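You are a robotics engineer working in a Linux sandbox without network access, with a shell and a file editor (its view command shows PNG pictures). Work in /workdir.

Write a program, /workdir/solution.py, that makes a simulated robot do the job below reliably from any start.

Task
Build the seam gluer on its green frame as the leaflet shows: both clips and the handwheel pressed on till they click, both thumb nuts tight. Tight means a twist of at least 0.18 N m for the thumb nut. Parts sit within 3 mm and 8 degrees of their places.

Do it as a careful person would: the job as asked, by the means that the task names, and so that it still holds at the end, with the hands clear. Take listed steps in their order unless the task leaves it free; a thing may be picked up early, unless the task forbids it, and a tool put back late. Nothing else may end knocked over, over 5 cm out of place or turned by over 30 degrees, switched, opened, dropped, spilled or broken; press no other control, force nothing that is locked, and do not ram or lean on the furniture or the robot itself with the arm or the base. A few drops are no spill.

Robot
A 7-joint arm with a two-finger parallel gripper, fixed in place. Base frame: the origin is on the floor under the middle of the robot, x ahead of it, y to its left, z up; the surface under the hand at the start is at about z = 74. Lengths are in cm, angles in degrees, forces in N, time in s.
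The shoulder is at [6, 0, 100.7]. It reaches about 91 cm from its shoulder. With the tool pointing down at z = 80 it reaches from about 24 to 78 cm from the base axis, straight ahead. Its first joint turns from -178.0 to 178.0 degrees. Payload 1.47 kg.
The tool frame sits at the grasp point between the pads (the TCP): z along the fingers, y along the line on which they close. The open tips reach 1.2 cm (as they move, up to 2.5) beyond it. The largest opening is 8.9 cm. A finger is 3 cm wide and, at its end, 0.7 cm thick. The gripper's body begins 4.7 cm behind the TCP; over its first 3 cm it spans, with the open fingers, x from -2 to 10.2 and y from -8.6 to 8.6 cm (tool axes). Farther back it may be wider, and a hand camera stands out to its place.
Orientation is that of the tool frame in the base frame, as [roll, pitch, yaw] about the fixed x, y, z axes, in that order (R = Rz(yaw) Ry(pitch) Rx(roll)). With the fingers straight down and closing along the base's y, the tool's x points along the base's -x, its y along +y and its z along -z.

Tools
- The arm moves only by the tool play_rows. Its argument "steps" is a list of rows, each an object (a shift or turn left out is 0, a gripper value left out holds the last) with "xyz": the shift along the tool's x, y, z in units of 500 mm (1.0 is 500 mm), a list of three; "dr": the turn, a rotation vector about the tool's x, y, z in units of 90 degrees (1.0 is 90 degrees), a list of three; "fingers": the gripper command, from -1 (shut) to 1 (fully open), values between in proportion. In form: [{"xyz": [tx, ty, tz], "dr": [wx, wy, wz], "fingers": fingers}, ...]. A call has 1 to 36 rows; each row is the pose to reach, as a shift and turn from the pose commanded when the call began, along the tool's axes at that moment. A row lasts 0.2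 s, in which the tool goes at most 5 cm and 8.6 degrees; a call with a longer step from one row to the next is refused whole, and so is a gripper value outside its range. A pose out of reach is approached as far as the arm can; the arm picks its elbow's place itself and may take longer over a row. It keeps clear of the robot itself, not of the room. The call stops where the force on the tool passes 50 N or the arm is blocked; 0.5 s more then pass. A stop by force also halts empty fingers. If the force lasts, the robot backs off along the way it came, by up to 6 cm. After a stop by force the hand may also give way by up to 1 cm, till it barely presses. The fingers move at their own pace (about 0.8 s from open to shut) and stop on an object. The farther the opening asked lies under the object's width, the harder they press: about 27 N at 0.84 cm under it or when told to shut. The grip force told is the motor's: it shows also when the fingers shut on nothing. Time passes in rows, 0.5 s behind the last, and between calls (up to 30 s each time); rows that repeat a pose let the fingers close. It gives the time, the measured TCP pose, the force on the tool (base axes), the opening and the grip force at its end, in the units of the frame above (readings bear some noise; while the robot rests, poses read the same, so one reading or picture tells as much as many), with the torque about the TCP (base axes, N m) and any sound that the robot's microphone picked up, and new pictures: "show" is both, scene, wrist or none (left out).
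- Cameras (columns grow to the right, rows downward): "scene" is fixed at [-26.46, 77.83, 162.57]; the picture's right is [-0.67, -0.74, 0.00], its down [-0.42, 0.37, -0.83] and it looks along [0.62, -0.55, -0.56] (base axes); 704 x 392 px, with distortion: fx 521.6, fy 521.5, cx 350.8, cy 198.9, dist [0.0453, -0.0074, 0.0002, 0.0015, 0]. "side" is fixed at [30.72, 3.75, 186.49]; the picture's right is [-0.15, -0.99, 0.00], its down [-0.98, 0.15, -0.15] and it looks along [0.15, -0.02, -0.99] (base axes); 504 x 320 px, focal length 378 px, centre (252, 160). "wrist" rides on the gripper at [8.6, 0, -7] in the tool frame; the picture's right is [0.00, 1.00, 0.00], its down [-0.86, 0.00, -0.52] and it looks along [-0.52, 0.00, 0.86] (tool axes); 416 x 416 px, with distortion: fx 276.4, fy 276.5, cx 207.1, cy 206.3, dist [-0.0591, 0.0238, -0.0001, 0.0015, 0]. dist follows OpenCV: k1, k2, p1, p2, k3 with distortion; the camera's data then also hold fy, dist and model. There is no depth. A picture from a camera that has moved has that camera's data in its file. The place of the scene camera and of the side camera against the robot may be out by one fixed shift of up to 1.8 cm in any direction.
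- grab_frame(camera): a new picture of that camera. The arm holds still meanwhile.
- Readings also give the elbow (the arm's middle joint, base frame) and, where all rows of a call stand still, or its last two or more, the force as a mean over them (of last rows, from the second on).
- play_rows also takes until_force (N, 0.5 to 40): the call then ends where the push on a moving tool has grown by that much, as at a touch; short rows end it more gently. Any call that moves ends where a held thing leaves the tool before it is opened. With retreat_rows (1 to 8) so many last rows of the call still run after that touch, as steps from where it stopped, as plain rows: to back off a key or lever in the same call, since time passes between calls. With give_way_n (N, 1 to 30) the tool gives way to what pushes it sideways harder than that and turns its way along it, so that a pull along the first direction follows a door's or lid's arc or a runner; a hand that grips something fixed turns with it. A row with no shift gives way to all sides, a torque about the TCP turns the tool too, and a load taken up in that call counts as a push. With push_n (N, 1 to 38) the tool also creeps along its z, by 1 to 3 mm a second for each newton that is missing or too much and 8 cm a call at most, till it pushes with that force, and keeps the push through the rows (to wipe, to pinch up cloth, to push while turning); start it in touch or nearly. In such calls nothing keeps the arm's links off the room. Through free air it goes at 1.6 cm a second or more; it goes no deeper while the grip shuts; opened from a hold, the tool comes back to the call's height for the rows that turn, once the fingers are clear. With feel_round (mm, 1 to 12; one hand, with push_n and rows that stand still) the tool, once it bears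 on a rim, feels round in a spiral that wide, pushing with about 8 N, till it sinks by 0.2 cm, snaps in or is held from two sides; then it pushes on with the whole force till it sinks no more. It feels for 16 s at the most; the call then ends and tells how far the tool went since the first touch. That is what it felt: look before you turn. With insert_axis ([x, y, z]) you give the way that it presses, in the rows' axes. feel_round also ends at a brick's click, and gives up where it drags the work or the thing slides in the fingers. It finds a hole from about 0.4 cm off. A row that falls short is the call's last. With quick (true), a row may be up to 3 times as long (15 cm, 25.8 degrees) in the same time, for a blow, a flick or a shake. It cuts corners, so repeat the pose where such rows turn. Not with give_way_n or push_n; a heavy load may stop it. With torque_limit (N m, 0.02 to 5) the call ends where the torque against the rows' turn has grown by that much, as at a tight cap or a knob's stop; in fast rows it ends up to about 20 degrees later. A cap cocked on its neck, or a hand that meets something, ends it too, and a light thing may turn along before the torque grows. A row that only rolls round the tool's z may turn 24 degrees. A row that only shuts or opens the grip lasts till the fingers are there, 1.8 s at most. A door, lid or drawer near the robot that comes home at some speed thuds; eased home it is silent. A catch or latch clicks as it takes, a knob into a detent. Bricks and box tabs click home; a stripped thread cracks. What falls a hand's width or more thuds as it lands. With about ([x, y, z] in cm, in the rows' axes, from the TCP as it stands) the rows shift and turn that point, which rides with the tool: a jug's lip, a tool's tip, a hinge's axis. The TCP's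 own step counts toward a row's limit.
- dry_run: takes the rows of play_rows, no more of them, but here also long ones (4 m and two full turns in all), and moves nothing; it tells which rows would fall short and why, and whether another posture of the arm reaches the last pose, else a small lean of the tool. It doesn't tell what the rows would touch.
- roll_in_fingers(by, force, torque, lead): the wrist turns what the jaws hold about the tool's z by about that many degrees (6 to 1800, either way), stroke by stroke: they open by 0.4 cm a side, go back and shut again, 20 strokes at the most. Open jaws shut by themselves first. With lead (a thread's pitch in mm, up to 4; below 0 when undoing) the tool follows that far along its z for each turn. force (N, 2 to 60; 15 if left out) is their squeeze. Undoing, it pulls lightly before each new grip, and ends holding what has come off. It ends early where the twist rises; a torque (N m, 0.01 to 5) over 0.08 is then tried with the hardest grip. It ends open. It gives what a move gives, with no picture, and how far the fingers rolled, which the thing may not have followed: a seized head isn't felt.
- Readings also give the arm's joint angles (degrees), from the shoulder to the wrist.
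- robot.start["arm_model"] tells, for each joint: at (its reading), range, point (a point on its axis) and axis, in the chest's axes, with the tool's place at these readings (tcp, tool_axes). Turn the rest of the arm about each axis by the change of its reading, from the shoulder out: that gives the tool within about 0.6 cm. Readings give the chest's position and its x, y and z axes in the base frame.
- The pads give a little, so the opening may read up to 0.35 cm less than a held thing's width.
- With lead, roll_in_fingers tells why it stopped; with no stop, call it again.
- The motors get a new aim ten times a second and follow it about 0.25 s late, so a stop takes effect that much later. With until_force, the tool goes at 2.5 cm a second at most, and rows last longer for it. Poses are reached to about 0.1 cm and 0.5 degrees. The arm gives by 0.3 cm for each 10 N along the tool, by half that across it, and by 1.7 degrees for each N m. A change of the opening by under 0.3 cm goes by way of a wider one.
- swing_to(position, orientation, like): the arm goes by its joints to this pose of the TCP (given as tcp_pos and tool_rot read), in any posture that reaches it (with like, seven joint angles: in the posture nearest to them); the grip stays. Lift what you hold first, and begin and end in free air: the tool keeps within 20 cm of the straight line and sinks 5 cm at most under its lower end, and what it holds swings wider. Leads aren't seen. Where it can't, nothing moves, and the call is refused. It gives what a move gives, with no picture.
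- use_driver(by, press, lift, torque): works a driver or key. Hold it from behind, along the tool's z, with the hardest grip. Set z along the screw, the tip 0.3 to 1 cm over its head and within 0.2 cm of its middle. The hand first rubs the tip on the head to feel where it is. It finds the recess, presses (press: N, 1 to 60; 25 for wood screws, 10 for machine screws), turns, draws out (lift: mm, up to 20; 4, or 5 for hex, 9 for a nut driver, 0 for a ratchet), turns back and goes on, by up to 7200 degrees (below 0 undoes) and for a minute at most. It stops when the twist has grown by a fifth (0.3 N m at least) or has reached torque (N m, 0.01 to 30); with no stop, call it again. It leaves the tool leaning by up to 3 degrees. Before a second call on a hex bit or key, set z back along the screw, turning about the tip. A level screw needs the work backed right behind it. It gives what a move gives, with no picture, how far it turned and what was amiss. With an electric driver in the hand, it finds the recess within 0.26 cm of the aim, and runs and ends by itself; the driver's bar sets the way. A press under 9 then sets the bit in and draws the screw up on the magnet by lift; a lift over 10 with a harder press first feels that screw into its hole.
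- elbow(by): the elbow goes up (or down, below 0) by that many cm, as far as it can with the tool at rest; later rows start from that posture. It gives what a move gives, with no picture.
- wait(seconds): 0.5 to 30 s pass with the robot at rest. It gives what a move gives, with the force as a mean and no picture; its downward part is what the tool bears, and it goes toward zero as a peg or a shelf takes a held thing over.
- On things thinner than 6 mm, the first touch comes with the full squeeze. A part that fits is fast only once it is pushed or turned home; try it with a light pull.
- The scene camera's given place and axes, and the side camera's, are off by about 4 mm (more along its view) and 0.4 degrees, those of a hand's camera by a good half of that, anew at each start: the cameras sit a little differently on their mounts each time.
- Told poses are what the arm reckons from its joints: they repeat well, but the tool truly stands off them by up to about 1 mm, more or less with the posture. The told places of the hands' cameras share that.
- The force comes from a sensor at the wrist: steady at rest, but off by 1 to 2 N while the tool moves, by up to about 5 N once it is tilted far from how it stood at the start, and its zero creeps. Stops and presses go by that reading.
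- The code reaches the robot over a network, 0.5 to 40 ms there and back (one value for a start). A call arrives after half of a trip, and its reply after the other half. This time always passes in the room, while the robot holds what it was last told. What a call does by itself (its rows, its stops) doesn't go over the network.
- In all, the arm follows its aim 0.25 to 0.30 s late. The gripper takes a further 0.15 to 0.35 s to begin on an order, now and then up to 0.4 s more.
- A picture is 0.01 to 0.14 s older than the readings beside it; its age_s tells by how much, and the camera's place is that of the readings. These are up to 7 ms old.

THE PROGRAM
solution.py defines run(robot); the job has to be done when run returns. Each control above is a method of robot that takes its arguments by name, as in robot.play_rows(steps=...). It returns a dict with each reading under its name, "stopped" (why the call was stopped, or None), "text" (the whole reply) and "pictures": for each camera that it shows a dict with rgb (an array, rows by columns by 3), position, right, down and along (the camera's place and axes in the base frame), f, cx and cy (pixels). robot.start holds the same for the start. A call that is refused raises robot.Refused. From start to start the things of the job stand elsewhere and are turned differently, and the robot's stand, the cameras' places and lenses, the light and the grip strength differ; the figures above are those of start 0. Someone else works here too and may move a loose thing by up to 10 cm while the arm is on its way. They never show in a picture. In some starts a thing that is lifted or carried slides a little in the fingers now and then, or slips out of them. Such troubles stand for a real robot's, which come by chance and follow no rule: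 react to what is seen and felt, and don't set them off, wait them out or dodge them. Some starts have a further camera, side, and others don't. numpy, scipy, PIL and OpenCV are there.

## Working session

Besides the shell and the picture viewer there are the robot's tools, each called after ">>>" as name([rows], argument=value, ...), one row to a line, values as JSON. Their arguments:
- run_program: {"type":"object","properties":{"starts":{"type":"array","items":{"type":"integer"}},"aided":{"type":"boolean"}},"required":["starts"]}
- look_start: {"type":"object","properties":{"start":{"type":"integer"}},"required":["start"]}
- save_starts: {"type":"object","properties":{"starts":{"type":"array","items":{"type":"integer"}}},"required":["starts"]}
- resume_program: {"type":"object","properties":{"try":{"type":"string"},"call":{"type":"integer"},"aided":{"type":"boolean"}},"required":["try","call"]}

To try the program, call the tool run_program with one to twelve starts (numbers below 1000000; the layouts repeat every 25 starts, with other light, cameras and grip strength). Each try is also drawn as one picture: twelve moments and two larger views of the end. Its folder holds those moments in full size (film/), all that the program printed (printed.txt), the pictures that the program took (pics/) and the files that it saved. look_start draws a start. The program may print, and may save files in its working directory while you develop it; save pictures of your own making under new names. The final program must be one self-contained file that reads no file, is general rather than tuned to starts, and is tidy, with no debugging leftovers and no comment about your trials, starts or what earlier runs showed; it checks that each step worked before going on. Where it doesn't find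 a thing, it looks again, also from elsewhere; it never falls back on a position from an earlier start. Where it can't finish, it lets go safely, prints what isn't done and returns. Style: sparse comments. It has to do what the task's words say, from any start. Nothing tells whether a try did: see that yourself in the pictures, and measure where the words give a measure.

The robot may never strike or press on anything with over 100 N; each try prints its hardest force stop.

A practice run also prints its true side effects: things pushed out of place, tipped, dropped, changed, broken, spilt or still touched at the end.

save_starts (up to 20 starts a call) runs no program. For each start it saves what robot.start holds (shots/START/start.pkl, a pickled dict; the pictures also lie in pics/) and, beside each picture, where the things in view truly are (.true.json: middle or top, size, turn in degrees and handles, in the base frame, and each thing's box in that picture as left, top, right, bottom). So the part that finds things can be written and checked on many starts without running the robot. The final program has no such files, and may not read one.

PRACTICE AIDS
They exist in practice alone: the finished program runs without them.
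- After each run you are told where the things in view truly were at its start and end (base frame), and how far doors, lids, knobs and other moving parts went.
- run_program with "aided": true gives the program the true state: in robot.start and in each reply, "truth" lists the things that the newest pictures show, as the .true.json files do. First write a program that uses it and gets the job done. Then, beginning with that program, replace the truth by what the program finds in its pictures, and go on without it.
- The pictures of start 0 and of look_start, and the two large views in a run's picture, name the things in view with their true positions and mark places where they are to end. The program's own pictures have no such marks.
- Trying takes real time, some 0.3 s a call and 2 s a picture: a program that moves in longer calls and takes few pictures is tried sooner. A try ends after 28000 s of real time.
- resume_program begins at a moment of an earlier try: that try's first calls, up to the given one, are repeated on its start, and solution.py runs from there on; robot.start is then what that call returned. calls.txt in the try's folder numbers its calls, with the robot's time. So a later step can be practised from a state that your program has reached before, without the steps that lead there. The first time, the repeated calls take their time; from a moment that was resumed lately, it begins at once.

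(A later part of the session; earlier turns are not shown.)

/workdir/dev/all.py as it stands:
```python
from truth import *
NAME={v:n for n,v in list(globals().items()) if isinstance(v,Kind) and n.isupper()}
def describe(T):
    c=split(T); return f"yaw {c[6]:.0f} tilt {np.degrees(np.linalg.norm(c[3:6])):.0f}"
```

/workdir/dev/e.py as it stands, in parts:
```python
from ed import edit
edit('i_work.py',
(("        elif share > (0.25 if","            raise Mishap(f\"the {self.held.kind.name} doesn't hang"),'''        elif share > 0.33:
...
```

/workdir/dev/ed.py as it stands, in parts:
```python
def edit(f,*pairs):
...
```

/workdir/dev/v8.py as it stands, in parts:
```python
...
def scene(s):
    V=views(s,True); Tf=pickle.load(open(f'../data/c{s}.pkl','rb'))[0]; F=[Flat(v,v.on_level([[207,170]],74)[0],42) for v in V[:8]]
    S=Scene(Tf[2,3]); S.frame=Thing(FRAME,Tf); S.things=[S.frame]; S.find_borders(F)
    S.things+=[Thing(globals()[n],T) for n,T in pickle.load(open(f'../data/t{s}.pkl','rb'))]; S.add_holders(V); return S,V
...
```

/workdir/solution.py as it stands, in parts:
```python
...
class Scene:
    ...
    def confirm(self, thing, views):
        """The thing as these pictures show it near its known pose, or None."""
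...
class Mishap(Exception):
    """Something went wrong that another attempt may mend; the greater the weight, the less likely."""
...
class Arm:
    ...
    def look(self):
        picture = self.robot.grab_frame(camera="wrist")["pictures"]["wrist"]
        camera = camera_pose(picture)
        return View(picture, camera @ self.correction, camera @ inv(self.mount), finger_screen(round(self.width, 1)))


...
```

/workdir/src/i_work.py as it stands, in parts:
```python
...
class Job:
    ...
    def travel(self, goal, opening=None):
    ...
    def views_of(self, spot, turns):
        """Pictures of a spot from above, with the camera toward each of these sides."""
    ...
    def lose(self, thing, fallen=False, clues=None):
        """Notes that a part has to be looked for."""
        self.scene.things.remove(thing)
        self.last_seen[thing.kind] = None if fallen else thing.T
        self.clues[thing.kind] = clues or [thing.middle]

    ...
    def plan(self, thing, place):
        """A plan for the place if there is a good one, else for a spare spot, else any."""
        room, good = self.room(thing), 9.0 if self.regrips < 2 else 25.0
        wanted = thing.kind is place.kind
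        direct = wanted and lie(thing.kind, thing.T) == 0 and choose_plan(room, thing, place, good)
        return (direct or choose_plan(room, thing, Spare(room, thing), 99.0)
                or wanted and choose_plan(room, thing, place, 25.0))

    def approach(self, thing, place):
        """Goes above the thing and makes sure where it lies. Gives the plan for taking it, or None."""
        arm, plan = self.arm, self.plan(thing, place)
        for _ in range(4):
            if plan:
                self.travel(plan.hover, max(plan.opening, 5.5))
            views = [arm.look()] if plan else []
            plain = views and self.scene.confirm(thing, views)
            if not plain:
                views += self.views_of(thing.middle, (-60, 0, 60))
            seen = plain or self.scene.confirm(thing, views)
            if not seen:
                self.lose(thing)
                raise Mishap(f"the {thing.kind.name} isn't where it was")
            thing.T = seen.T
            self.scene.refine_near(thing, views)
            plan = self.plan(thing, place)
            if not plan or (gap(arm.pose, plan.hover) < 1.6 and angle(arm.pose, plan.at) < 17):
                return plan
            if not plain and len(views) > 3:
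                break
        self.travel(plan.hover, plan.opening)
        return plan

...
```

>>> resume_program(try="038_start22", call=388)

```text
start 22: the program ran to its end; ended at 918 s after 21 calls; force stops 0; side effects: none; picture: runs/039_start22/film.png
truly, at the start (base frame, cm): low bronze bearing middle [40.7, -5.5, 74.9], turned 98.0 degrees; low bronze bearing middle [27.4, 26.7, 74.9], turned -31.0 degrees; tall white bearing middle [53.1, 15.4, 75.9], turned -13.0 degrees; tall white bearing middle [73.5, 36.4, 75.9], turned 159.0 degrees; black pressure block middle [55.2, 22.0, 75.0], turned 117.0 degrees; black pressure block middle [47.3, 8.4, 75.0], turned 128.0 degrees; steel paste roller middle [49.4, -31.3, 77.5], turned 0.0 degrees; red rubber roller middle [56.9, -30.2, 77.5], turned 0.0 degrees; brass metering rod middle [63.4, -29.1, 77.4], turned 0.0 degrees; paste pan middle [71.4, -8.6, 75.8], turned 68.0 degrees; feed table middle [51.6, 36.3, 75.7], turned -89.0 degrees; yellow delivery plate middle [64.0, 32.4, 75.6], turned -95.0 degrees; blue side guide middle [62.9, 19.0, 74.6], turned -4.0 degrees; blue side guide middle [60.3, 8.5, 74.6], turned 64.0 degrees; orange clip middle [75.9, -32.3, 74.7], turned 62.0 degrees; thumb nut middle [69.6, -27.1, 74.7], turned -36.0 degrees
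truly, at the end (base frame, cm): low bronze bearing middle [57.0, -14.1, 78.9], turned 90.0 degrees; low bronze bearing middle [57.0, 0.7, 78.9], turned -90.0 degrees; tall white bearing middle [57.0, -14.2, 81.7], turned -90.0 degrees; tall white bearing middle [57.0, 0.7, 81.7], turned -90.0 degrees; black pressure block middle [57.0, -14.1, 84.7], turned 90.0 degrees; black pressure block middle [57.0, 0.7, 84.7], turned 90.0 degrees; steel paste roller middle [57.0, -7.7, 79.8], turned 0.0 degrees; red rubber roller middle [57.1, -6.7, 83.6], turned 0.0 degrees; brass metering rod middle [59.9, -5.6, 80.6], turned 0.0 degrees; paste pan middle [57.0, -6.7, 76.8], turned -90.0 degrees; feed table middle [51.5, -6.8, 81.7], turned 90.0 degrees; yellow delivery plate middle [63.2, -6.7, 81.4], turned 90.0 degrees; blue side guide middle [51.5, -2.2, 82.6], turned -90.0 degrees; blue side guide middle [51.5, -11.1, 82.6], turned 90.0 degrees; orange clip middle [57.0, 0.7, 86.5], turned 90.0 degrees; thumb nut middle [69.6, -27.1, 74.7], turned -36.0 degrees
```

```bash
cd /workdir; cut -c1-230 runs/039_start22/log.txt
```

```text
== MOUNT NUT (-6.92, -4.4, 10.05) after call 387 real 812 robot 0
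  plan NUT at [ 56.8  -17.87  74.86] cost 3.0 pick [ -0.16 -12.57   2.95] yaw -90.0 tilt [13.1  0. ] w2.57 G[-0.   -1.41  2.92] put [-6.92 -5.81 12.97] yaw -90.0 tilt [13. -0.] drop 0.0 direct
   #388 t876 play 1  -> [-5.52  4.43 19.51] yaw -0.2 tilt [-0.1 -0.1] F[ 0.   0.3 -0.4] w2.08 q[-56  52   1  58  -4] 
   #389 t879 play 15  -> [ -0.1  -14.87   9.53] yaw -89.8 tilt [13.2  0.4] F[ 0.4  0.  -0.6] w5.48 q[-57  35  -8  58  69] 
   #390 look
  confirm LOST
   #391 t881 play 4  -> [  0.25 -13.56  19.46] yaw -79.1 tilt [-0.1  0.1] F[ 0.2  0.  -0.5] w8.88 q[-53  36 -13  64  67] 
   #392 look
   #393 t883 play 8  -> [  2.28 -11.91  19.52] yaw -19.3 tilt [-0.   0.2] F[ 0.2 -0.4 -0.8] w8.88 q[-57  46 -20  66  13] 
   #394 look
   #395 t886 play 9  -> [ 1.73 -9.46 19.47] yaw 40.8 tilt [-0. -0.] F[ 0.5 -0.2 -0.9] w8.88 q[-66  60 -27  68 -40] 
   #396 look
  confirm 0.58 moved [-0.03  0.01 -0.03] 0.9 
  plan NUT at [ 56.77 -17.86  74.83] cost 3.0 pick [ -0.19 -12.55   2.92] yaw -90.0 tilt [13.  0.] w2.57 G[-0.   -1.41  2.92] put [-6.92 -5.81 12.97] yaw -90.0 tilt [13. -0.] drop 0.0 direct
   #397 t901 play 22  -> [ -0.14 -14.85   9.53] yaw -89.9 tilt [13.  -0.1] F[ 0.3  0.  -0.2] w4.08 q[-58  36  -9  57  70] 
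   #398 t902 play 1  -> [ -0.22 -14.85   9.5 ] yaw -89.9 tilt [13.  -0.1] F[ 0.4  0.1 -0.6] w4.08 q[-58  36  -9  57  70] 
   #399 t905 play 12 {'until_force': 6} -> [ -0.16 -12.9    3.84] yaw -89.9 tilt [13.  -0.1] F[ 0.4  0.1 -0.4] w4.08 q[-54  33 -10  49  71] 
   #400 t907 play 6 {'until_force': 5} -> [ -0.2  -12.54   2.93] yaw -89.9 tilt [13.  -0.1] F[ 0.4  0.1 -0.7] w4.08 q[-54  33 -11  48  72] 
   #401 t908 play 2  -> [ -0.21 -12.54   2.93] yaw -89.9 tilt [13.  -0.1] F[ 0.3  0.  -0.4] w2.60 q[-54  33 -11  48  72] 
   #402 t910 play 5  -> [ -0.15 -14.93   9.55] yaw -89.9 tilt [13.  -0.1] F[ 0.7  0.2 -1. ] w2.60 q[-58  36  -8  57  69] 
   #403 t912 play 8  -> [-6.91 -5.81 14.59] yaw -89.9 tilt [12.9 -0.1] F[-0.1  0.  -0.9] w2.60 q[-56  36   9  56  64] 
   #404 look
  held 0.82 slid [ 0.02  0.01 -0.  ] 0.0 | firm [ 0.05  0.02 -0.01] | loose 0.85 [-0.08  0.02  0.11] 0.9 
   #405 t913 play 1  -> [-6.94 -5.84 14.56] yaw -89.9 tilt [12.9  0. ] F[ 0.6  0.2 -0.9] w2.60 q[-56  36   9  56  64] 
  aim -> tool [-6.93 -5.78 12.98] yaw -89.9 tilt [13.  -0.1] drop 0.0
   #406 t915 play 7 {'until_force': 7} -> [-6.91 -5.75 12.85] yaw -89.9 tilt [12.9  0. ] F[ 0.9  0.1 -0.8] w2.60 q[-59  40   7  53  66] 
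   #407 t917 play 2  -> [-6.91 -5.75 12.85] yaw -89.9 tilt [12.9  0. ] F[ 0.6  0.3 -0.5] w3.20 q[-59  40   7  53  66] 
   #408 t918 play 5  -> [-6.94 -5.82 19.88] yaw -90.0 tilt [12.9 -0.1] F[ 0.7  0.1 -0.6] w3.20 q[-60  39  11  64  64] 
END real 68s robot 48 cpu 21
```

```bash
cd /workdir/dev; python - <<'E'
from ed import edit
edit('i_work.py',(('''            if plan:
                self.travel(plan.hover, max(plan.opening, 5.5))
''','''            if not seen:
                self.lose(thing)
                raise Mishap(f"the {thing.kind.name} isn't where it was")
'''),'''            views, seen = [], None
            if plan:
                self.travel(plan.hover, max(plan.opening, 5.5))
                views = [arm.look()]
                seen = self.scene.confirm(thing, views)
            unclear_from_above = plan and not seen
            if not seen:
                views += self.views_of(thing.middle, (-60, 0, 60))
                seen = self.scene.confirm(thing, views)
'''),('''            if not plain and len(views) > 3:
''','''            if unclear_from_above:
'''))
E
python build.py final; cd ..; grep -n -A32 "def approach" solution.py; awk 'length($0)>120' solution.py; grep -n "\.search(" solution.py; rm -rf src_040; cp -r src src_040
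```

```text
1750:    def approach(self, thing, place):
1751-        """Goes above the thing and makes sure where it lies. Gives the plan for taking it, or None."""
1752-        arm, plan = self.arm, self.plan(thing, place)
1753-        for _ in range(4):
1754-            views, seen = [], None
1755-            if plan:
1756-                self.travel(plan.hover, max(plan.opening, 5.5))
1757-                views = [arm.look()]
1758-                seen = self.scene.confirm(thing, views)
1759-            unclear_from_above = plan and not seen
1760-            if not seen:
1761-                views += self.views_of(thing.middle, (-60, 0, 60))
1762-                seen = self.scene.confirm(thing, views)
1763-            if not seen:
1764-                self.lose(thing)
1765-                raise Mishap(f"the {thing.kind.name} isn't where it was")
1766-            thing.T = seen.T
1767-            self.scene.refine_near(thing, views)
1768-            plan = self.plan(thing, place)
1769-            if not plan or (gap(arm.pose, plan.hover) < 1.6 and angle(arm.pose, plan.at) < 17):
1770-                return plan
1771-            if unclear_from_above:
1772-                break
1773-        self.travel(plan.hover, plan.opening)
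1774-        return plan
1775-
1776-    def rescue(self, thing):
1777-        """Gets a part that can't be taken to a better spot: pinched anyhow, or drawn along under the fingertips."""
1778-        arm, way = self.arm, choose_rescue(self.room(thing), thing)
1779-        if not way:
1780-            self.lose(thing, fallen=True)
1781-            raise Mishap(f"there is no way to take the {thing.kind.name}", 4)
1782-        at, opening, by = way
789:        traces, found = [self.traces(view) for view in views], self.search(kind, flats, self.usual_rests(kind), 16)[:6]
791:            found += self.search(kind, flats, [kind.lying(R, self.table)], 12)[:4]
936:                for thing in self.search(kind, flats, self.usual_rests(kind), 24 if least > 0.5 else 60):
1672:            found = scene.search(FRAME, self.flats(views), scene.usual_rests(FRAME), tries=4)
2015:            rolled += float(re.search(r"fingers rolled: (-?[\d.]+)", arm.reply["text"])[1])
```

>>> run_program(starts=[47,26,27,28])

```text
start 47: the program ran to its end; ended at 1236 s after 398 calls; force stops 0; side effects: none; picture: runs/040_start47/film.png
truly, at the start (base frame, cm): low bronze bearing middle [40.7, -5.5, 74.9], turned 98.0 degrees; low bronze bearing middle [27.4, 26.7, 74.9], turned -31.0 degrees; tall white bearing middle [53.1, 15.4, 75.9], turned -13.0 degrees; tall white bearing middle [73.5, 36.4, 75.9], turned 159.0 degrees; black pressure block middle [55.2, 22.0, 75.0], turned 117.0 degrees; black pressure block middle [47.3, 8.4, 75.0], turned 128.0 degrees; steel paste roller middle [49.4, -31.3, 77.5], turned 0.0 degrees; red rubber roller middle [56.9, -30.2, 77.5], turned 0.0 degrees; brass metering rod middle [63.4, -29.1, 77.4], turned 0.0 degrees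; paste pan middle [71.4, -8.6, 75.8], turned 68.0 degrees; feed table middle [51.6, 36.3, 75.7], turned -89.0 degrees; yellow delivery plate middle [64.0, 32.4, 75.6], turned -95.0 degrees; blue side guide middle [62.9, 19.0, 74.6], turned -4.0 degrees; blue side guide middle [60.3, 8.5, 74.6], turned 64.0 degrees; orange clip middle [75.9, -32.3, 74.7], turned 62.0 degrees; thumb nut middle [69.6, -27.1, 74.7], turned -36.0 degrees
truly, at the end (base frame, cm): low bronze bearing middle [57.0, -14.1, 78.9], turned 90.0 degrees; low bronze bearing middle [57.0, 0.7, 78.9], turned -90.0 degrees; tall white bearing middle [57.1, -14.1, 81.7], turned -90.0 degrees; tall white bearing middle [57.1, 0.7, 81.7], turned -90.0 degrees; black pressure block middle [57.1, 0.7, 84.7], turned 90.0 degrees; black pressure block middle [57.1, -14.1, 84.7], turned 90.0 degrees; steel paste roller middle [57.0, -7.7, 79.8], turned 0.0 degrees; red rubber roller middle [57.0, -6.7, 83.6], turned 0.0 degrees; brass metering rod middle [59.8, -5.7, 80.6], turned 0.0 degrees; paste pan middle [57.0, -6.8, 76.8], turned -90.0 degrees; feed table middle [51.6, -6.6, 81.7], turned 90.0 degrees; yellow delivery plate middle [63.3, -6.7, 81.4], turned 90.0 degrees; blue side guide middle [51.6, -2.4, 82.6], turned -90.0 degrees; blue side guide middle [51.4, -11.1, 82.6], turned 90.0 degrees; orange clip middle [57.0, 0.7, 86.5], turned 91.0 degrees; thumb nut middle [50.1, -2.3, 83.9], turned -69.0 degrees

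start 26: the program ran to its end; ended at 1020 s after 357 calls; force stops 0; side effects: none; picture: runs/040_start26/film.png
truly, at the start (base frame, cm): low bronze bearing middle [57.8, 28.9, 74.9], turned 51.0 degrees; low bronze bearing middle [38.7, 3.7, 74.9], turned -112.0 degrees; tall white bearing middle [68.9, 1.0, 75.9], turned 125.0 degrees; tall white bearing middle [52.0, 26.0, 75.9], turned 50.0 degrees; black pressure block middle [44.7, 13.6, 75.0], turned 113.0 degrees; black pressure block middle [66.2, 16.5, 75.0], turned 71.0 degrees; steel paste roller middle [49.4, -26.3, 77.5], turned 0.0 degrees; red rubber roller middle [56.9, -25.2, 77.5], turned 0.0 degrees; brass metering rod middle [63.4, -24.1, 77.4], turned 0.0 degrees; paste pan middle [69.0, 28.3, 75.8], turned -19.0 degrees; feed table middle [53.3, 41.3, 75.7], turned -90.0 degrees; yellow delivery plate middle [64.0, 41.1, 75.8], turned -97.0 degrees; blue side guide middle [54.0, 15.6, 74.6], turned -113.0 degrees; blue side guide middle [32.5, 23.4, 74.6], turned 99.0 degrees; orange clip middle [55.0, -39.9, 74.7], turned 100.0 degrees; thumb nut middle [78.2, -38.9, 74.7], turned 143.0 degrees
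truly, at the end (base frame, cm): low bronze bearing middle [56.9, 5.7, 78.9], turned 90.0 degrees; low bronze bearing middle [57.0, -9.1, 78.9], turned -90.0 degrees; tall white bearing middle [57.1, -9.2, 81.7], turned 90.0 degrees; tall white bearing middle [57.0, 5.7, 81.7], turned 90.0 degrees; black pressure block middle [57.0, -9.1, 84.7], turned 90.0 degrees; black pressure block middle [57.0, 5.7, 84.7], turned 90.0 degrees; steel paste roller middle [57.0, -2.7, 79.8], turned 0.0 degrees; red rubber roller middle [57.1, -1.8, 83.6], turned 0.0 degrees; brass metering rod middle [59.7, -0.7, 80.6], turned 0.0 degrees; paste pan middle [57.0, -1.8, 76.8], turned -90.0 degrees; feed table middle [51.6, -1.7, 81.7], turned -90.0 degrees; yellow delivery plate middle [63.2, -1.7, 81.4], turned 90.0 degrees; blue side guide middle [51.6, -6.1, 82.6], turned -90.0 degrees; blue side guide middle [51.6, 2.7, 82.6], turned 90.0 degrees; orange clip middle [57.0, 5.7, 86.5], turned 90.0 degrees; thumb nut middle [50.1, 2.7, 83.9], turned -152.0 degrees

start 27: the program ran to its end; ended at 1138 s after 402 calls; force stops 0; side effects: none; picture: runs/040_start27/film.png
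truly, at the start (base frame, cm): low bronze bearing middle [43.1, 17.2, 74.9], turned -103.0 degrees; low bronze bearing middle [34.9, 21.0, 74.9], turned 139.0 degrees; tall white bearing middle [48.8, 25.2, 75.9], turned -63.0 degrees; tall white bearing middle [70.9, 49.3, 75.9], turned 91.0 degrees; black pressure block middle [36.5, -3.0, 75.0], turned -51.0 degrees; black pressure block middle [39.8, 27.4, 75.0], turned -131.0 degrees; steel paste roller middle [49.4, -26.3, 77.5], turned 0.0 degrees; red rubber roller middle [56.9, -25.2, 77.5], turned 0.0 degrees; brass metering rod middle [63.4, -24.1, 77.4], turned 0.0 degrees; paste pan middle [61.7, 18.1, 75.8], turned -177.0 degrees; feed table middle [51.5, 39.3, 75.7], turned -84.0 degrees; yellow delivery plate middle [63.7, 39.0, 75.8], turned -90.0 degrees; blue side guide middle [75.3, 35.7, 74.6], turned 148.0 degrees; blue side guide middle [70.8, 26.1, 74.6], turned 96.0 degrees; orange clip middle [72.8, -0.8, 74.7], turned 15.0 degrees; thumb nut middle [67.7, 1.5, 74.7], turned 85.0 degrees
truly, at the end (base frame, cm): low bronze bearing middle [57.0, -9.1, 78.9], turned -90.0 degrees; low bronze bearing middle [57.1, 5.7, 78.9], turned 90.0 degrees; tall white bearing middle [57.1, -9.1, 81.7], turned -90.0 degrees; tall white bearing middle [57.1, 5.7, 81.7], turned -90.0 degrees; black pressure block middle [57.1, -9.1, 84.7], turned -90.0 degrees; black pressure block middle [57.0, 5.7, 84.7], turned -90.0 degrees; steel paste roller middle [57.1, -2.7, 79.8], turned 0.0 degrees; red rubber roller middle [57.1, -1.7, 83.6], turned 0.0 degrees; brass metering rod middle [59.8, -0.7, 80.6], turned 0.0 degrees; paste pan middle [57.0, -1.7, 76.8], turned -90.0 degrees; feed table middle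 [51.5, -1.7, 81.7], turned -89.0 degrees; yellow delivery plate middle [63.2, -1.7, 81.4], turned -90.0 degrees; blue side guide middle [51.6, 2.7, 82.6], turned 90.0 degrees; blue side guide middle [51.5, -6.1, 82.6], turned 90.0 degrees; orange clip middle [57.0, 5.7, 86.5], turned 90.0 degrees; thumb nut middle [50.1, -6.1, 83.9], turned 60.0 degrees
the grip on the orange clip failed; trying again
the grip on the orange clip failed; trying again
the orange clip isn't where it was; trying again

start 28: the program ran to its end; ended at 1376 s after 489 calls; force stops 0; side effects: none; picture: runs/040_start28/film.png
truly, at the start (base frame, cm): low bronze bearing middle [39.4, 21.0, 74.9], turned 80.0 degrees; low bronze bearing middle [65.6, 25.8, 74.9], turned -167.0 degrees; tall white bearing middle [32.6, 26.3, 75.9], turned 138.0 degrees; tall white bearing middle [45.7, 33.6, 75.9], turned 100.0 degrees; black pressure block middle [49.0, 20.2, 75.0], turned 136.0 degrees; black pressure block middle [79.5, 30.6, 75.0], turned -115.0 degrees; steel paste roller middle [49.4, -26.3, 77.5], turned 0.0 degrees; red rubber roller middle [56.9, -25.2, 77.5], turned 0.0 degrees; brass metering rod middle [63.4, -24.1, 77.4], turned 0.0 degrees; paste pan middle [59.6, 18.6, 75.8], turned 8.0 degrees; feed table middle [53.3, 41.3, 75.7], turned -90.0 degrees; yellow delivery plate middle [65.5, 42.3, 75.6], turned -106.0 degrees; blue side guide middle [67.0, 7.8, 74.6], turned -148.0 degrees; blue side guide middle [73.4, 3.1, 74.6], turned -158.0 degrees; orange clip middle [72.3, -4.4, 74.7], turned -47.0 degrees; thumb nut middle [58.3, -41.8, 74.7], turned -11.0 degrees
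truly, at the end (base frame, cm): low bronze bearing middle [57.0, 5.7, 78.9], turned 90.0 degrees; low bronze bearing middle [57.0, -9.2, 78.9], turned 90.0 degrees; tall white bearing middle [57.1, -9.1, 81.7], turned 90.0 degrees; tall white bearing middle [57.0, 5.7, 81.7], turned 90.0 degrees; black pressure block middle [57.0, -9.1, 84.7], turned 90.0 degrees; black pressure block middle [57.0, 5.7, 84.7], turned 90.0 degrees; steel paste roller middle [56.9, -2.7, 79.8], turned 0.0 degrees; red rubber roller middle [57.1, -1.7, 83.6], turned 0.0 degrees; brass metering rod middle [59.8, -0.7, 80.6], turned 0.0 degrees; paste pan middle [57.0, -1.8, 76.8], turned 90.0 degrees; feed table middle [51.6, -1.8, 81.7], turned -90.0 degrees; yellow delivery plate middle [63.2, -1.8, 81.4], turned -90.0 degrees; blue side guide middle [51.6, 2.7, 82.6], turned 90.0 degrees; blue side guide middle [51.4, -6.1, 82.6], turned -90.0 degrees; orange clip middle [57.0, -9.1, 86.5], turned -90.0 degrees; thumb nut middle [50.1, 2.7, 83.9], turned -35.0 degrees
the grip on the low bronze bearing failed; trying again
the low bronze bearing isn't where it was; trying again
a move fell short (stopped in row 2: the held thing left the tool; the commanded pose is now the measured one); trying again
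a move fell short (stopped in row 15: the held thing left the tool; the commanded pose is now the measured one); trying again
a move fell short (stopped in row 5: the held thing left the tool; the commanded pose is now the measured one); trying again
```

```bash
cd /workdir; ls; ls runs | tail -20; wc -l solution.py; cat src/*.py | diff - solution.py | head
```

```text
data
dev
out
pics
runs
shots
solution.py
src
src_022
src_024
src_027
src_028
src_034
src_035
src_038
src_040
src_old
start0
033_start0
034_start18
034_start19
034_start20
034_start21
035_start1
035_start4
035_start7
035_start9
036_start4
037_start4
038_start22
038_start23
038_start24
038_start25
039_start22
040_start26
040_start27
040_start28
040_start47
2108 solution.py
```

>>> run_program(starts=[29,30,31,32])

```text
start 29: the program ran to its end; ended at 1352 s after 509 calls; force stops 0; side effects: none; picture: runs/041_start29/film.png
truly, at the start (base frame, cm): low bronze bearing middle [54.3, 34.6, 74.9], turned -16.0 degrees; low bronze bearing middle [55.4, 23.9, 74.9], turned -7.0 degrees; tall white bearing middle [60.9, 30.3, 75.9], turned -71.0 degrees; tall white bearing middle [36.9, 30.2, 75.9], turned 55.0 degrees; black pressure block middle [37.3, 12.7, 75.0], turned 2.0 degrees; black pressure block middle [69.6, 3.6, 75.0], turned 164.0 degrees; steel paste roller middle [49.4, -21.3, 77.5], turned 0.0 degrees; red rubber roller middle [56.9, -20.2, 77.5], turned 0.0 degrees; brass metering rod middle [63.4, -19.1, 77.4], turned 0.0 degrees; paste pan middle [71.3, 21.5, 75.8], turned -109.0 degrees; feed table middle [53.3, 46.3, 75.7], turned -90.0 degrees; yellow delivery plate middle [70.0, 41.5, 74.4], turned -117.0 degrees; blue side guide middle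 [83.7, 37.4, 74.6], turned -151.0 degrees; blue side guide middle [42.8, 17.7, 74.6], turned -5.0 degrees; orange clip middle [75.3, -36.0, 74.7], turned -85.0 degrees; thumb nut middle [70.8, -7.7, 74.7], turned 69.0 degrees
truly, at the end (base frame, cm): low bronze bearing middle [57.0, 10.7, 78.9], turned -90.0 degrees; low bronze bearing middle [57.0, -4.1, 78.9], turned -90.0 degrees; tall white bearing middle [57.1, -4.1, 81.7], turned -90.0 degrees; tall white bearing middle [57.1, 10.7, 81.7], turned 90.0 degrees; black pressure block middle [57.1, 10.7, 84.7], turned -90.0 degrees; black pressure block middle [57.1, -4.1, 84.7], turned 90.0 degrees; steel paste roller middle [57.0, 2.3, 79.8], turned 0.0 degrees; red rubber roller middle [57.1, 3.2, 83.6], turned 0.0 degrees; brass metering rod middle [59.8, 4.3, 80.6], turned 180.0 degrees; paste pan middle [57.0, 3.2, 76.8], turned -90.0 degrees; feed table middle [51.5, 3.3, 81.7], turned -90.0 degrees; yellow delivery plate middle [63.2, 3.3, 81.4], turned -90.0 degrees; blue side guide middle [51.5, -1.1, 82.6], turned -90.0 degrees; blue side guide middle [51.5, 7.6, 82.6], turned -90.0 degrees; orange clip middle [57.0, 10.7, 86.5], turned -90.0 degrees; thumb nut middle [50.1, -1.1, 83.9], turned 50.0 degrees
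the grip on the paste pan failed; trying again
the paste pan isn't where it was; trying again
a move fell short (stopped in row 10: the held thing left the tool; the commanded pose is now the measured one); trying again
the grip on the thumb nut failed; trying again

start 30: the program ran to its end; ended at 1117 s after 388 calls; force stops 0; side effects: none; picture: runs/041_start30/film.png
truly, at the start (base frame, cm): low bronze bearing middle [73.3, 33.4, 74.9], turned 172.0 degrees; low bronze bearing middle [39.3, -1.8, 74.9], turned -4.0 degrees; tall white bearing middle [62.2, 14.6, 75.9], turned -127.0 degrees; tall white bearing middle [58.2, 20.1, 75.9], turned 177.0 degrees; black pressure block middle [41.2, 20.0, 75.0], turned -124.0 degrees; black pressure block middle [68.5, 11.9, 75.0], turned -59.0 degrees; steel paste roller middle [49.4, -31.3, 77.5], turned 0.0 degrees; red rubber roller middle [56.9, -30.2, 77.5], turned 0.0 degrees; brass metering rod middle [63.4, -29.1, 77.4], turned 0.0 degrees; paste pan middle [78.4, 25.0, 75.8], turned 171.0 degrees; feed table middle [52.8, 34.9, 75.7], turned -89.0 degrees; yellow delivery plate middle [67.6, 37.8, 74.4], turned -87.0 degrees; blue side guide middle [39.5, 34.6, 74.6], turned -37.0 degrees; blue side guide middle [61.7, 8.0, 74.6], turned -73.0 degrees; orange clip middle [71.7, -31.9, 74.7], turned -30.0 degrees; thumb nut middle [68.1, -14.7, 74.7], turned 4.0 degrees
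truly, at the end (base frame, cm): low bronze bearing middle [57.0, 0.7, 78.9], turned -90.0 degrees; low bronze bearing middle [57.0, -14.1, 78.9], turned -90.0 degrees; tall white bearing middle [57.1, -14.1, 81.7], turned -90.0 degrees; tall white bearing middle [57.1, 0.7, 81.7], turned 90.0 degrees; black pressure block middle [57.1, 0.7, 84.7], turned -90.0 degrees; black pressure block middle [57.0, -14.1, 84.7], turned -90.0 degrees; steel paste roller middle [57.0, -7.7, 79.8], turned 0.0 degrees; red rubber roller middle [57.1, -6.7, 83.6], turned 0.0 degrees; brass metering rod middle [59.8, -5.6, 80.6], turned 0.0 degrees; paste pan middle [57.0, -6.6, 76.8], turned 90.0 degrees; feed table middle [51.4, -6.7, 81.7], turned 90.0 degrees; yellow delivery plate middle [63.2, -6.7, 81.4], turned 90.0 degrees; blue side guide middle [51.5, -2.3, 82.6], turned -90.0 degrees; blue side guide middle [51.6, -11.1, 82.6], turned -90.0 degrees; orange clip middle [57.0, 0.7, 86.5], turned -90.0 degrees; thumb nut middle [50.1, -11.1, 83.9], turned -12.0 degrees

start 31: the program ran to its end; ended at 1510 s after 549 calls; force stops 0; side effects: none; picture: runs/041_start31/film.png
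truly, at the start (base frame, cm): low bronze bearing middle [55.8, 14.8, 74.9], turned -155.0 degrees; low bronze bearing middle [72.3, 13.6, 74.9], turned -34.0 degrees; tall white bearing middle [37.7, 0.6, 75.9], turned -4.0 degrees; tall white bearing middle [71.6, 24.8, 75.9], turned 179.0 degrees; black pressure block middle [48.2, 11.9, 75.0], turned -68.0 degrees; black pressure block middle [77.6, 22.0, 75.0], turned -147.0 degrees; steel paste roller middle [49.4, -31.3, 77.5], turned 0.0 degrees; red rubber roller middle [56.9, -30.2, 77.5], turned 0.0 degrees; brass metering rod middle [63.4, -29.1, 77.4], turned 0.0 degrees; paste pan middle [64.3, 13.2, 75.8], turned 95.0 degrees; feed table middle [40.4, 38.4, 74.3], turned -76.0 degrees; yellow delivery plate middle [63.2, 29.6, 75.2], turned -89.0 degrees; blue side guide middle [46.0, 27.1, 74.6], turned 144.0 degrees; blue side guide middle [86.0, 32.3, 74.6], turned 140.0 degrees; orange clip middle [66.0, -47.6, 74.7], turned -48.0 degrees; thumb nut middle [76.5, -35.5, 74.7], turned 133.0 degrees
truly, at the end (base frame, cm): low bronze bearing middle [57.0, -14.1, 78.9], turned -90.0 degrees; low bronze bearing middle [57.0, 0.7, 78.9], turned -90.0 degrees; tall white bearing middle [57.1, -14.1, 81.7], turned -90.0 degrees; tall white bearing middle [57.1, 0.7, 81.7], turned 90.0 degrees; black pressure block middle [57.0, -14.1, 84.7], turned -90.0 degrees; black pressure block middle [57.1, 0.7, 84.7], turned -90.0 degrees; steel paste roller middle [57.0, -7.7, 79.8], turned 0.0 degrees; red rubber roller middle [57.1, -6.7, 83.6], turned 0.0 degrees; brass metering rod middle [59.8, -5.7, 80.6], turned 0.0 degrees; paste pan middle [57.0, -6.6, 76.8], turned -90.0 degrees; feed table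 middle [51.5, -6.7, 81.7], turned 90.0 degrees; yellow delivery plate middle [63.1, -6.7, 81.4], turned 90.0 degrees; blue side guide middle [51.5, -11.1, 82.6], turned 90.0 degrees; blue side guide middle [51.4, -2.3, 82.6], turned 90.0 degrees; orange clip middle [57.0, 0.7, 86.5], turned -90.0 degrees; thumb nut middle [50.1, -2.3, 83.9], turned -155.0 degrees
a move fell short (stopped in row 11: the held thing left the tool; the commanded pose is now the measured one); trying again

start 32: the program ran to its end; ended at 1687 s after 631 calls; force stops 0; side effects: none; picture: runs/041_start32/film.png
truly, at the start (base frame, cm): low bronze bearing middle [54.4, 8.1, 74.9], turned 145.0 degrees; low bronze bearing middle [41.1, 35.1, 74.9], turned 168.0 degrees; tall white bearing middle [71.0, 20.7, 75.9], turned -15.0 degrees; tall white bearing middle [83.3, 32.0, 75.9], turned 47.0 degrees; black pressure block middle [37.3, -5.4, 75.0], turned -101.0 degrees; black pressure block middle [65.4, 10.8, 75.0], turned 134.0 degrees; steel paste roller middle [54.4, -31.3, 77.5], turned 0.0 degrees; red rubber roller middle [61.9, -30.2, 77.5], turned 0.0 degrees; brass metering rod middle [68.4, -29.1, 77.4], turned 0.0 degrees; paste pan middle [73.6, 8.1, 75.8], turned -91.0 degrees; feed table middle [56.2, 29.2, 75.1], turned -70.0 degrees; yellow delivery plate middle [69.4, 34.6, 75.8], turned -92.0 degrees; blue side guide middle [36.6, 22.8, 74.6], turned 55.0 degrees; blue side guide middle [83.8, 17.2, 74.6], turned 103.0 degrees; orange clip middle [65.7, -40.6, 74.7], turned 115.0 degrees; thumb nut middle [43.1, -9.0, 74.7], turned 123.0 degrees
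truly, at the end (base frame, cm): low bronze bearing middle [62.0, -14.1, 78.9], turned 90.0 degrees; low bronze bearing middle [62.0, 0.8, 78.9], turned 90.0 degrees; tall white bearing middle [62.1, -14.2, 81.7], turned -90.0 degrees; tall white bearing middle [62.1, 0.8, 81.7], turned 90.0 degrees; black pressure block middle [62.1, 0.7, 84.7], turned -90.0 degrees; black pressure block middle [62.1, -14.1, 84.7], turned 90.0 degrees; steel paste roller middle [62.0, -7.6, 79.8], turned -1.0 degrees; red rubber roller middle [62.0, -6.7, 83.6], turned 0.0 degrees; brass metering rod middle [64.8, -5.6, 80.6], turned 0.0 degrees; paste pan middle [62.0, -6.7, 76.8], turned 90.0 degrees; feed table middle [56.5, -6.7, 81.7], turned -90.0 degrees; yellow delivery plate middle [68.1, -6.6, 81.4], turned 90.0 degrees; blue side guide middle [56.5, -11.1, 82.6], turned 90.0 degrees; blue side guide middle [56.4, -2.2, 82.6], turned 90.0 degrees; orange clip middle [62.0, 0.7, 86.5], turned -90.0 degrees; thumb nut middle [55.1, -11.1, 83.9], turned 103.0 degrees
a move fell short (stopped in row 5: the held thing left the tool; the commanded pose is now the measured one); trying again
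a move fell short (stopped in row 11: the held thing left the tool; the commanded pose is now the measured one); trying again
the grip on the feed table failed; trying again
the feed table isn't where it was; trying again
```

View /workdir/runs/041_start29/film.png

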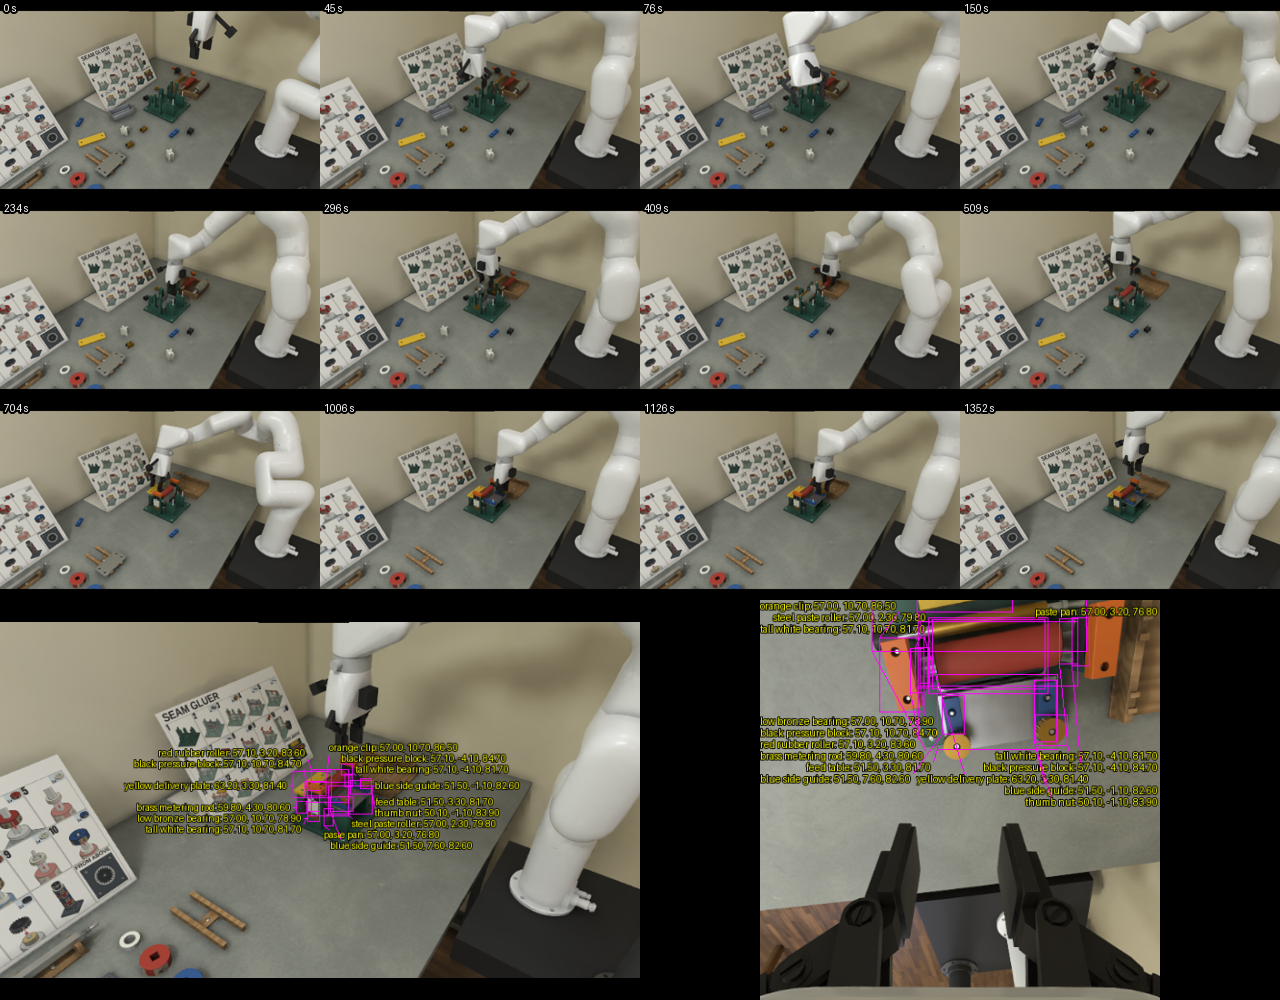

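```bash
cd /workdir; ls runs/041_start29 runs/041_start29/film; ls runs/041_start29/pics | tail -8; cat dev/mm.py; cat dev/ends.py; cat dev/wheel.py; tail -15 runs/041_start29/calls.txt
```

```text
runs/041_start29:
calls.txt
film
film.png
pics
printed.txt
solution.py

runs/041_start29/film:
00_0s.png
01_45s.png
02_76s.png
03_150s.png
04_234s.png
05_296s.png
06_409s.png
07_509s.png
08_704s.png
09_1006s.png
10_1126s.png
11_1352s.png
528_wrist.json
528_wrist.png
535_wrist.json
535_wrist.png
542_wrist.json
542_wrist.png
560_wrist.json
560_wrist.png
import sys,cv2,numpy as np,glob
run=glob.glob(f'/workdir/runs/{sys.argv[1]}*')[0]; ims=[]
for n in sys.argv[2:]:
    im=cv2.imread(f'{run}/pics/{int(n):03d}_wrist.png'); cv2.putText(im,n,(5,20),0,0.7,(0,255,255),2); ims.append(im)
while len(ims)%4 and len(ims)>4: ims.append(0*ims[0])
cv2.imwrite('/workdir/out/m.png',np.vstack([np.hstack(ims[i:i+4]) for i in range(0,len(ims),4)]))
import sys,glob,cv2,numpy as np
out=[]
for d in sorted(glob.glob(f'/workdir/runs/{sys.argv[1]}*')):
    im=cv2.imread(d+'/film.png'); h=im.shape[0]
    big=cv2.imread(sorted(glob.glob(d+'/film/*.png'))[-1]); 
    g=((big[...,1].astype(int)-big[...,2]>18)&(big[...,1].astype(int)-big[...,0]>3)&(big[...,1]<130)).astype(np.float32)
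    g=cv2.GaussianBlur(g,(0,0),14); y,x=np.unravel_index(g.argmax(),g.shape); y-=12
    P=cv2.copyMakeBorder(big,80,80,80,80,cv2.BORDER_CONSTANT); c=cv2.resize(P[y+25:y+135,x+15:x+145],None,fx=3.6,fy=3.6,interpolation=cv2.INTER_CUBIC)
    w=cv2.resize(im[h-400:,760:1160],(c.shape[0],)*2)
    c=np.hstack([c,w]); cv2.putText(c,d.split('/')[-1],(5,20),0,0.7,(255,255,255),2); out.append(c)
out+=[out[0]*0]*(len(out)%2)
cv2.imwrite('/workdir/out/m.png',np.vstack([np.hstack(out[i:i+2]) for i in range(0,len(out),2)]))
# wheel.py RUN x,y ... : the last picture that shows the handwheel's seat
from all import *
import glob,json
ims=[]
for d,xy in zip(sorted(glob.glob(f'/workdir/runs/{sys.argv[1]}*'),key=lambda d:int(d.split('start')[-1])),sys.argv[2:]):
    F=shift(*map(float,xy.split(',')),74); P=apply(F@shift(0,-9.9,5.8),WHEEL.shape.wire[::9]); oth=[(FRAME.shape,F),(CLIP.shape,F@shift(0,-7.42,11.83)),(TALL.shape,F@shift(0,-7.42,5.83)),(BLOCK.shape,F@shift(0,-7.42,9.67)),(RUBBER.shape,F@shift(0,0,9.6))]
    for f in sorted(glob.glob(d+'/pics/*_wrist.json'),key=lambda f:-int(f.split('/')[-1].split('_')[0])):
        p=json.load(open(f)); p['rgb']=cv2.imread(f[:-5]+'.png')[:,:,::-1]; v=View(p,camera_pose(p))
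        if v.shows(P,oth).mean()>0.45:
            u,w=v.project(P).mean(0).astype(int); im=cv2.copyMakeBorder(p['rgb'][:,:,::-1].copy(),70,70,70,70,0)[w:w+140,u:u+140]
            im=cv2.resize(im,None,fx=2.5,fy=2.5,interpolation=cv2.INTER_CUBIC); cv2.putText(im,d.split('/')[-1]+' #'+f.split('/')[-1][:3],(5,20),0,0.6,(255,255,0),2); ims.append(im); break
mont(ims,4,'../out/m.png')
495 1168.2 s play_rows
496 1169.5 s play_rows
497 1171.1 s play_rows
498 1173.8 s play_rows
499 1179.2 s play_rows
500 1230.0 s roll_in_fingers
501 1231.3 s play_rows
502 1281.8 s roll_in_fingers
503 1283.1 s play_rows
504 1334.0 s roll_in_fingers
505 1335.7 s play_rows
506 1348.4 s roll_in_fingers
507 1350.0 s play_rows
508 1350.0 s grab_frame
509 1351.9 s play_rows
```

```bash
cd /workdir/dev; export OMP_NUM_THREADS=1; python ends.py 040; cp ../out/m.png ../out/e40.png; python ends.py 041; cp ../out/m.png ../out/e41.png; python wheel.py 041 57,3.3 57,-6.7 57,-6.7 62,-6.7; cp ../out/m.png ../out/w41.png; cat ../runs/040_start26/printed.txt | head; ls ../runs/040_start26
```

```text
calls.txt
film
film.png
pics
printed.txt
solution.py
```

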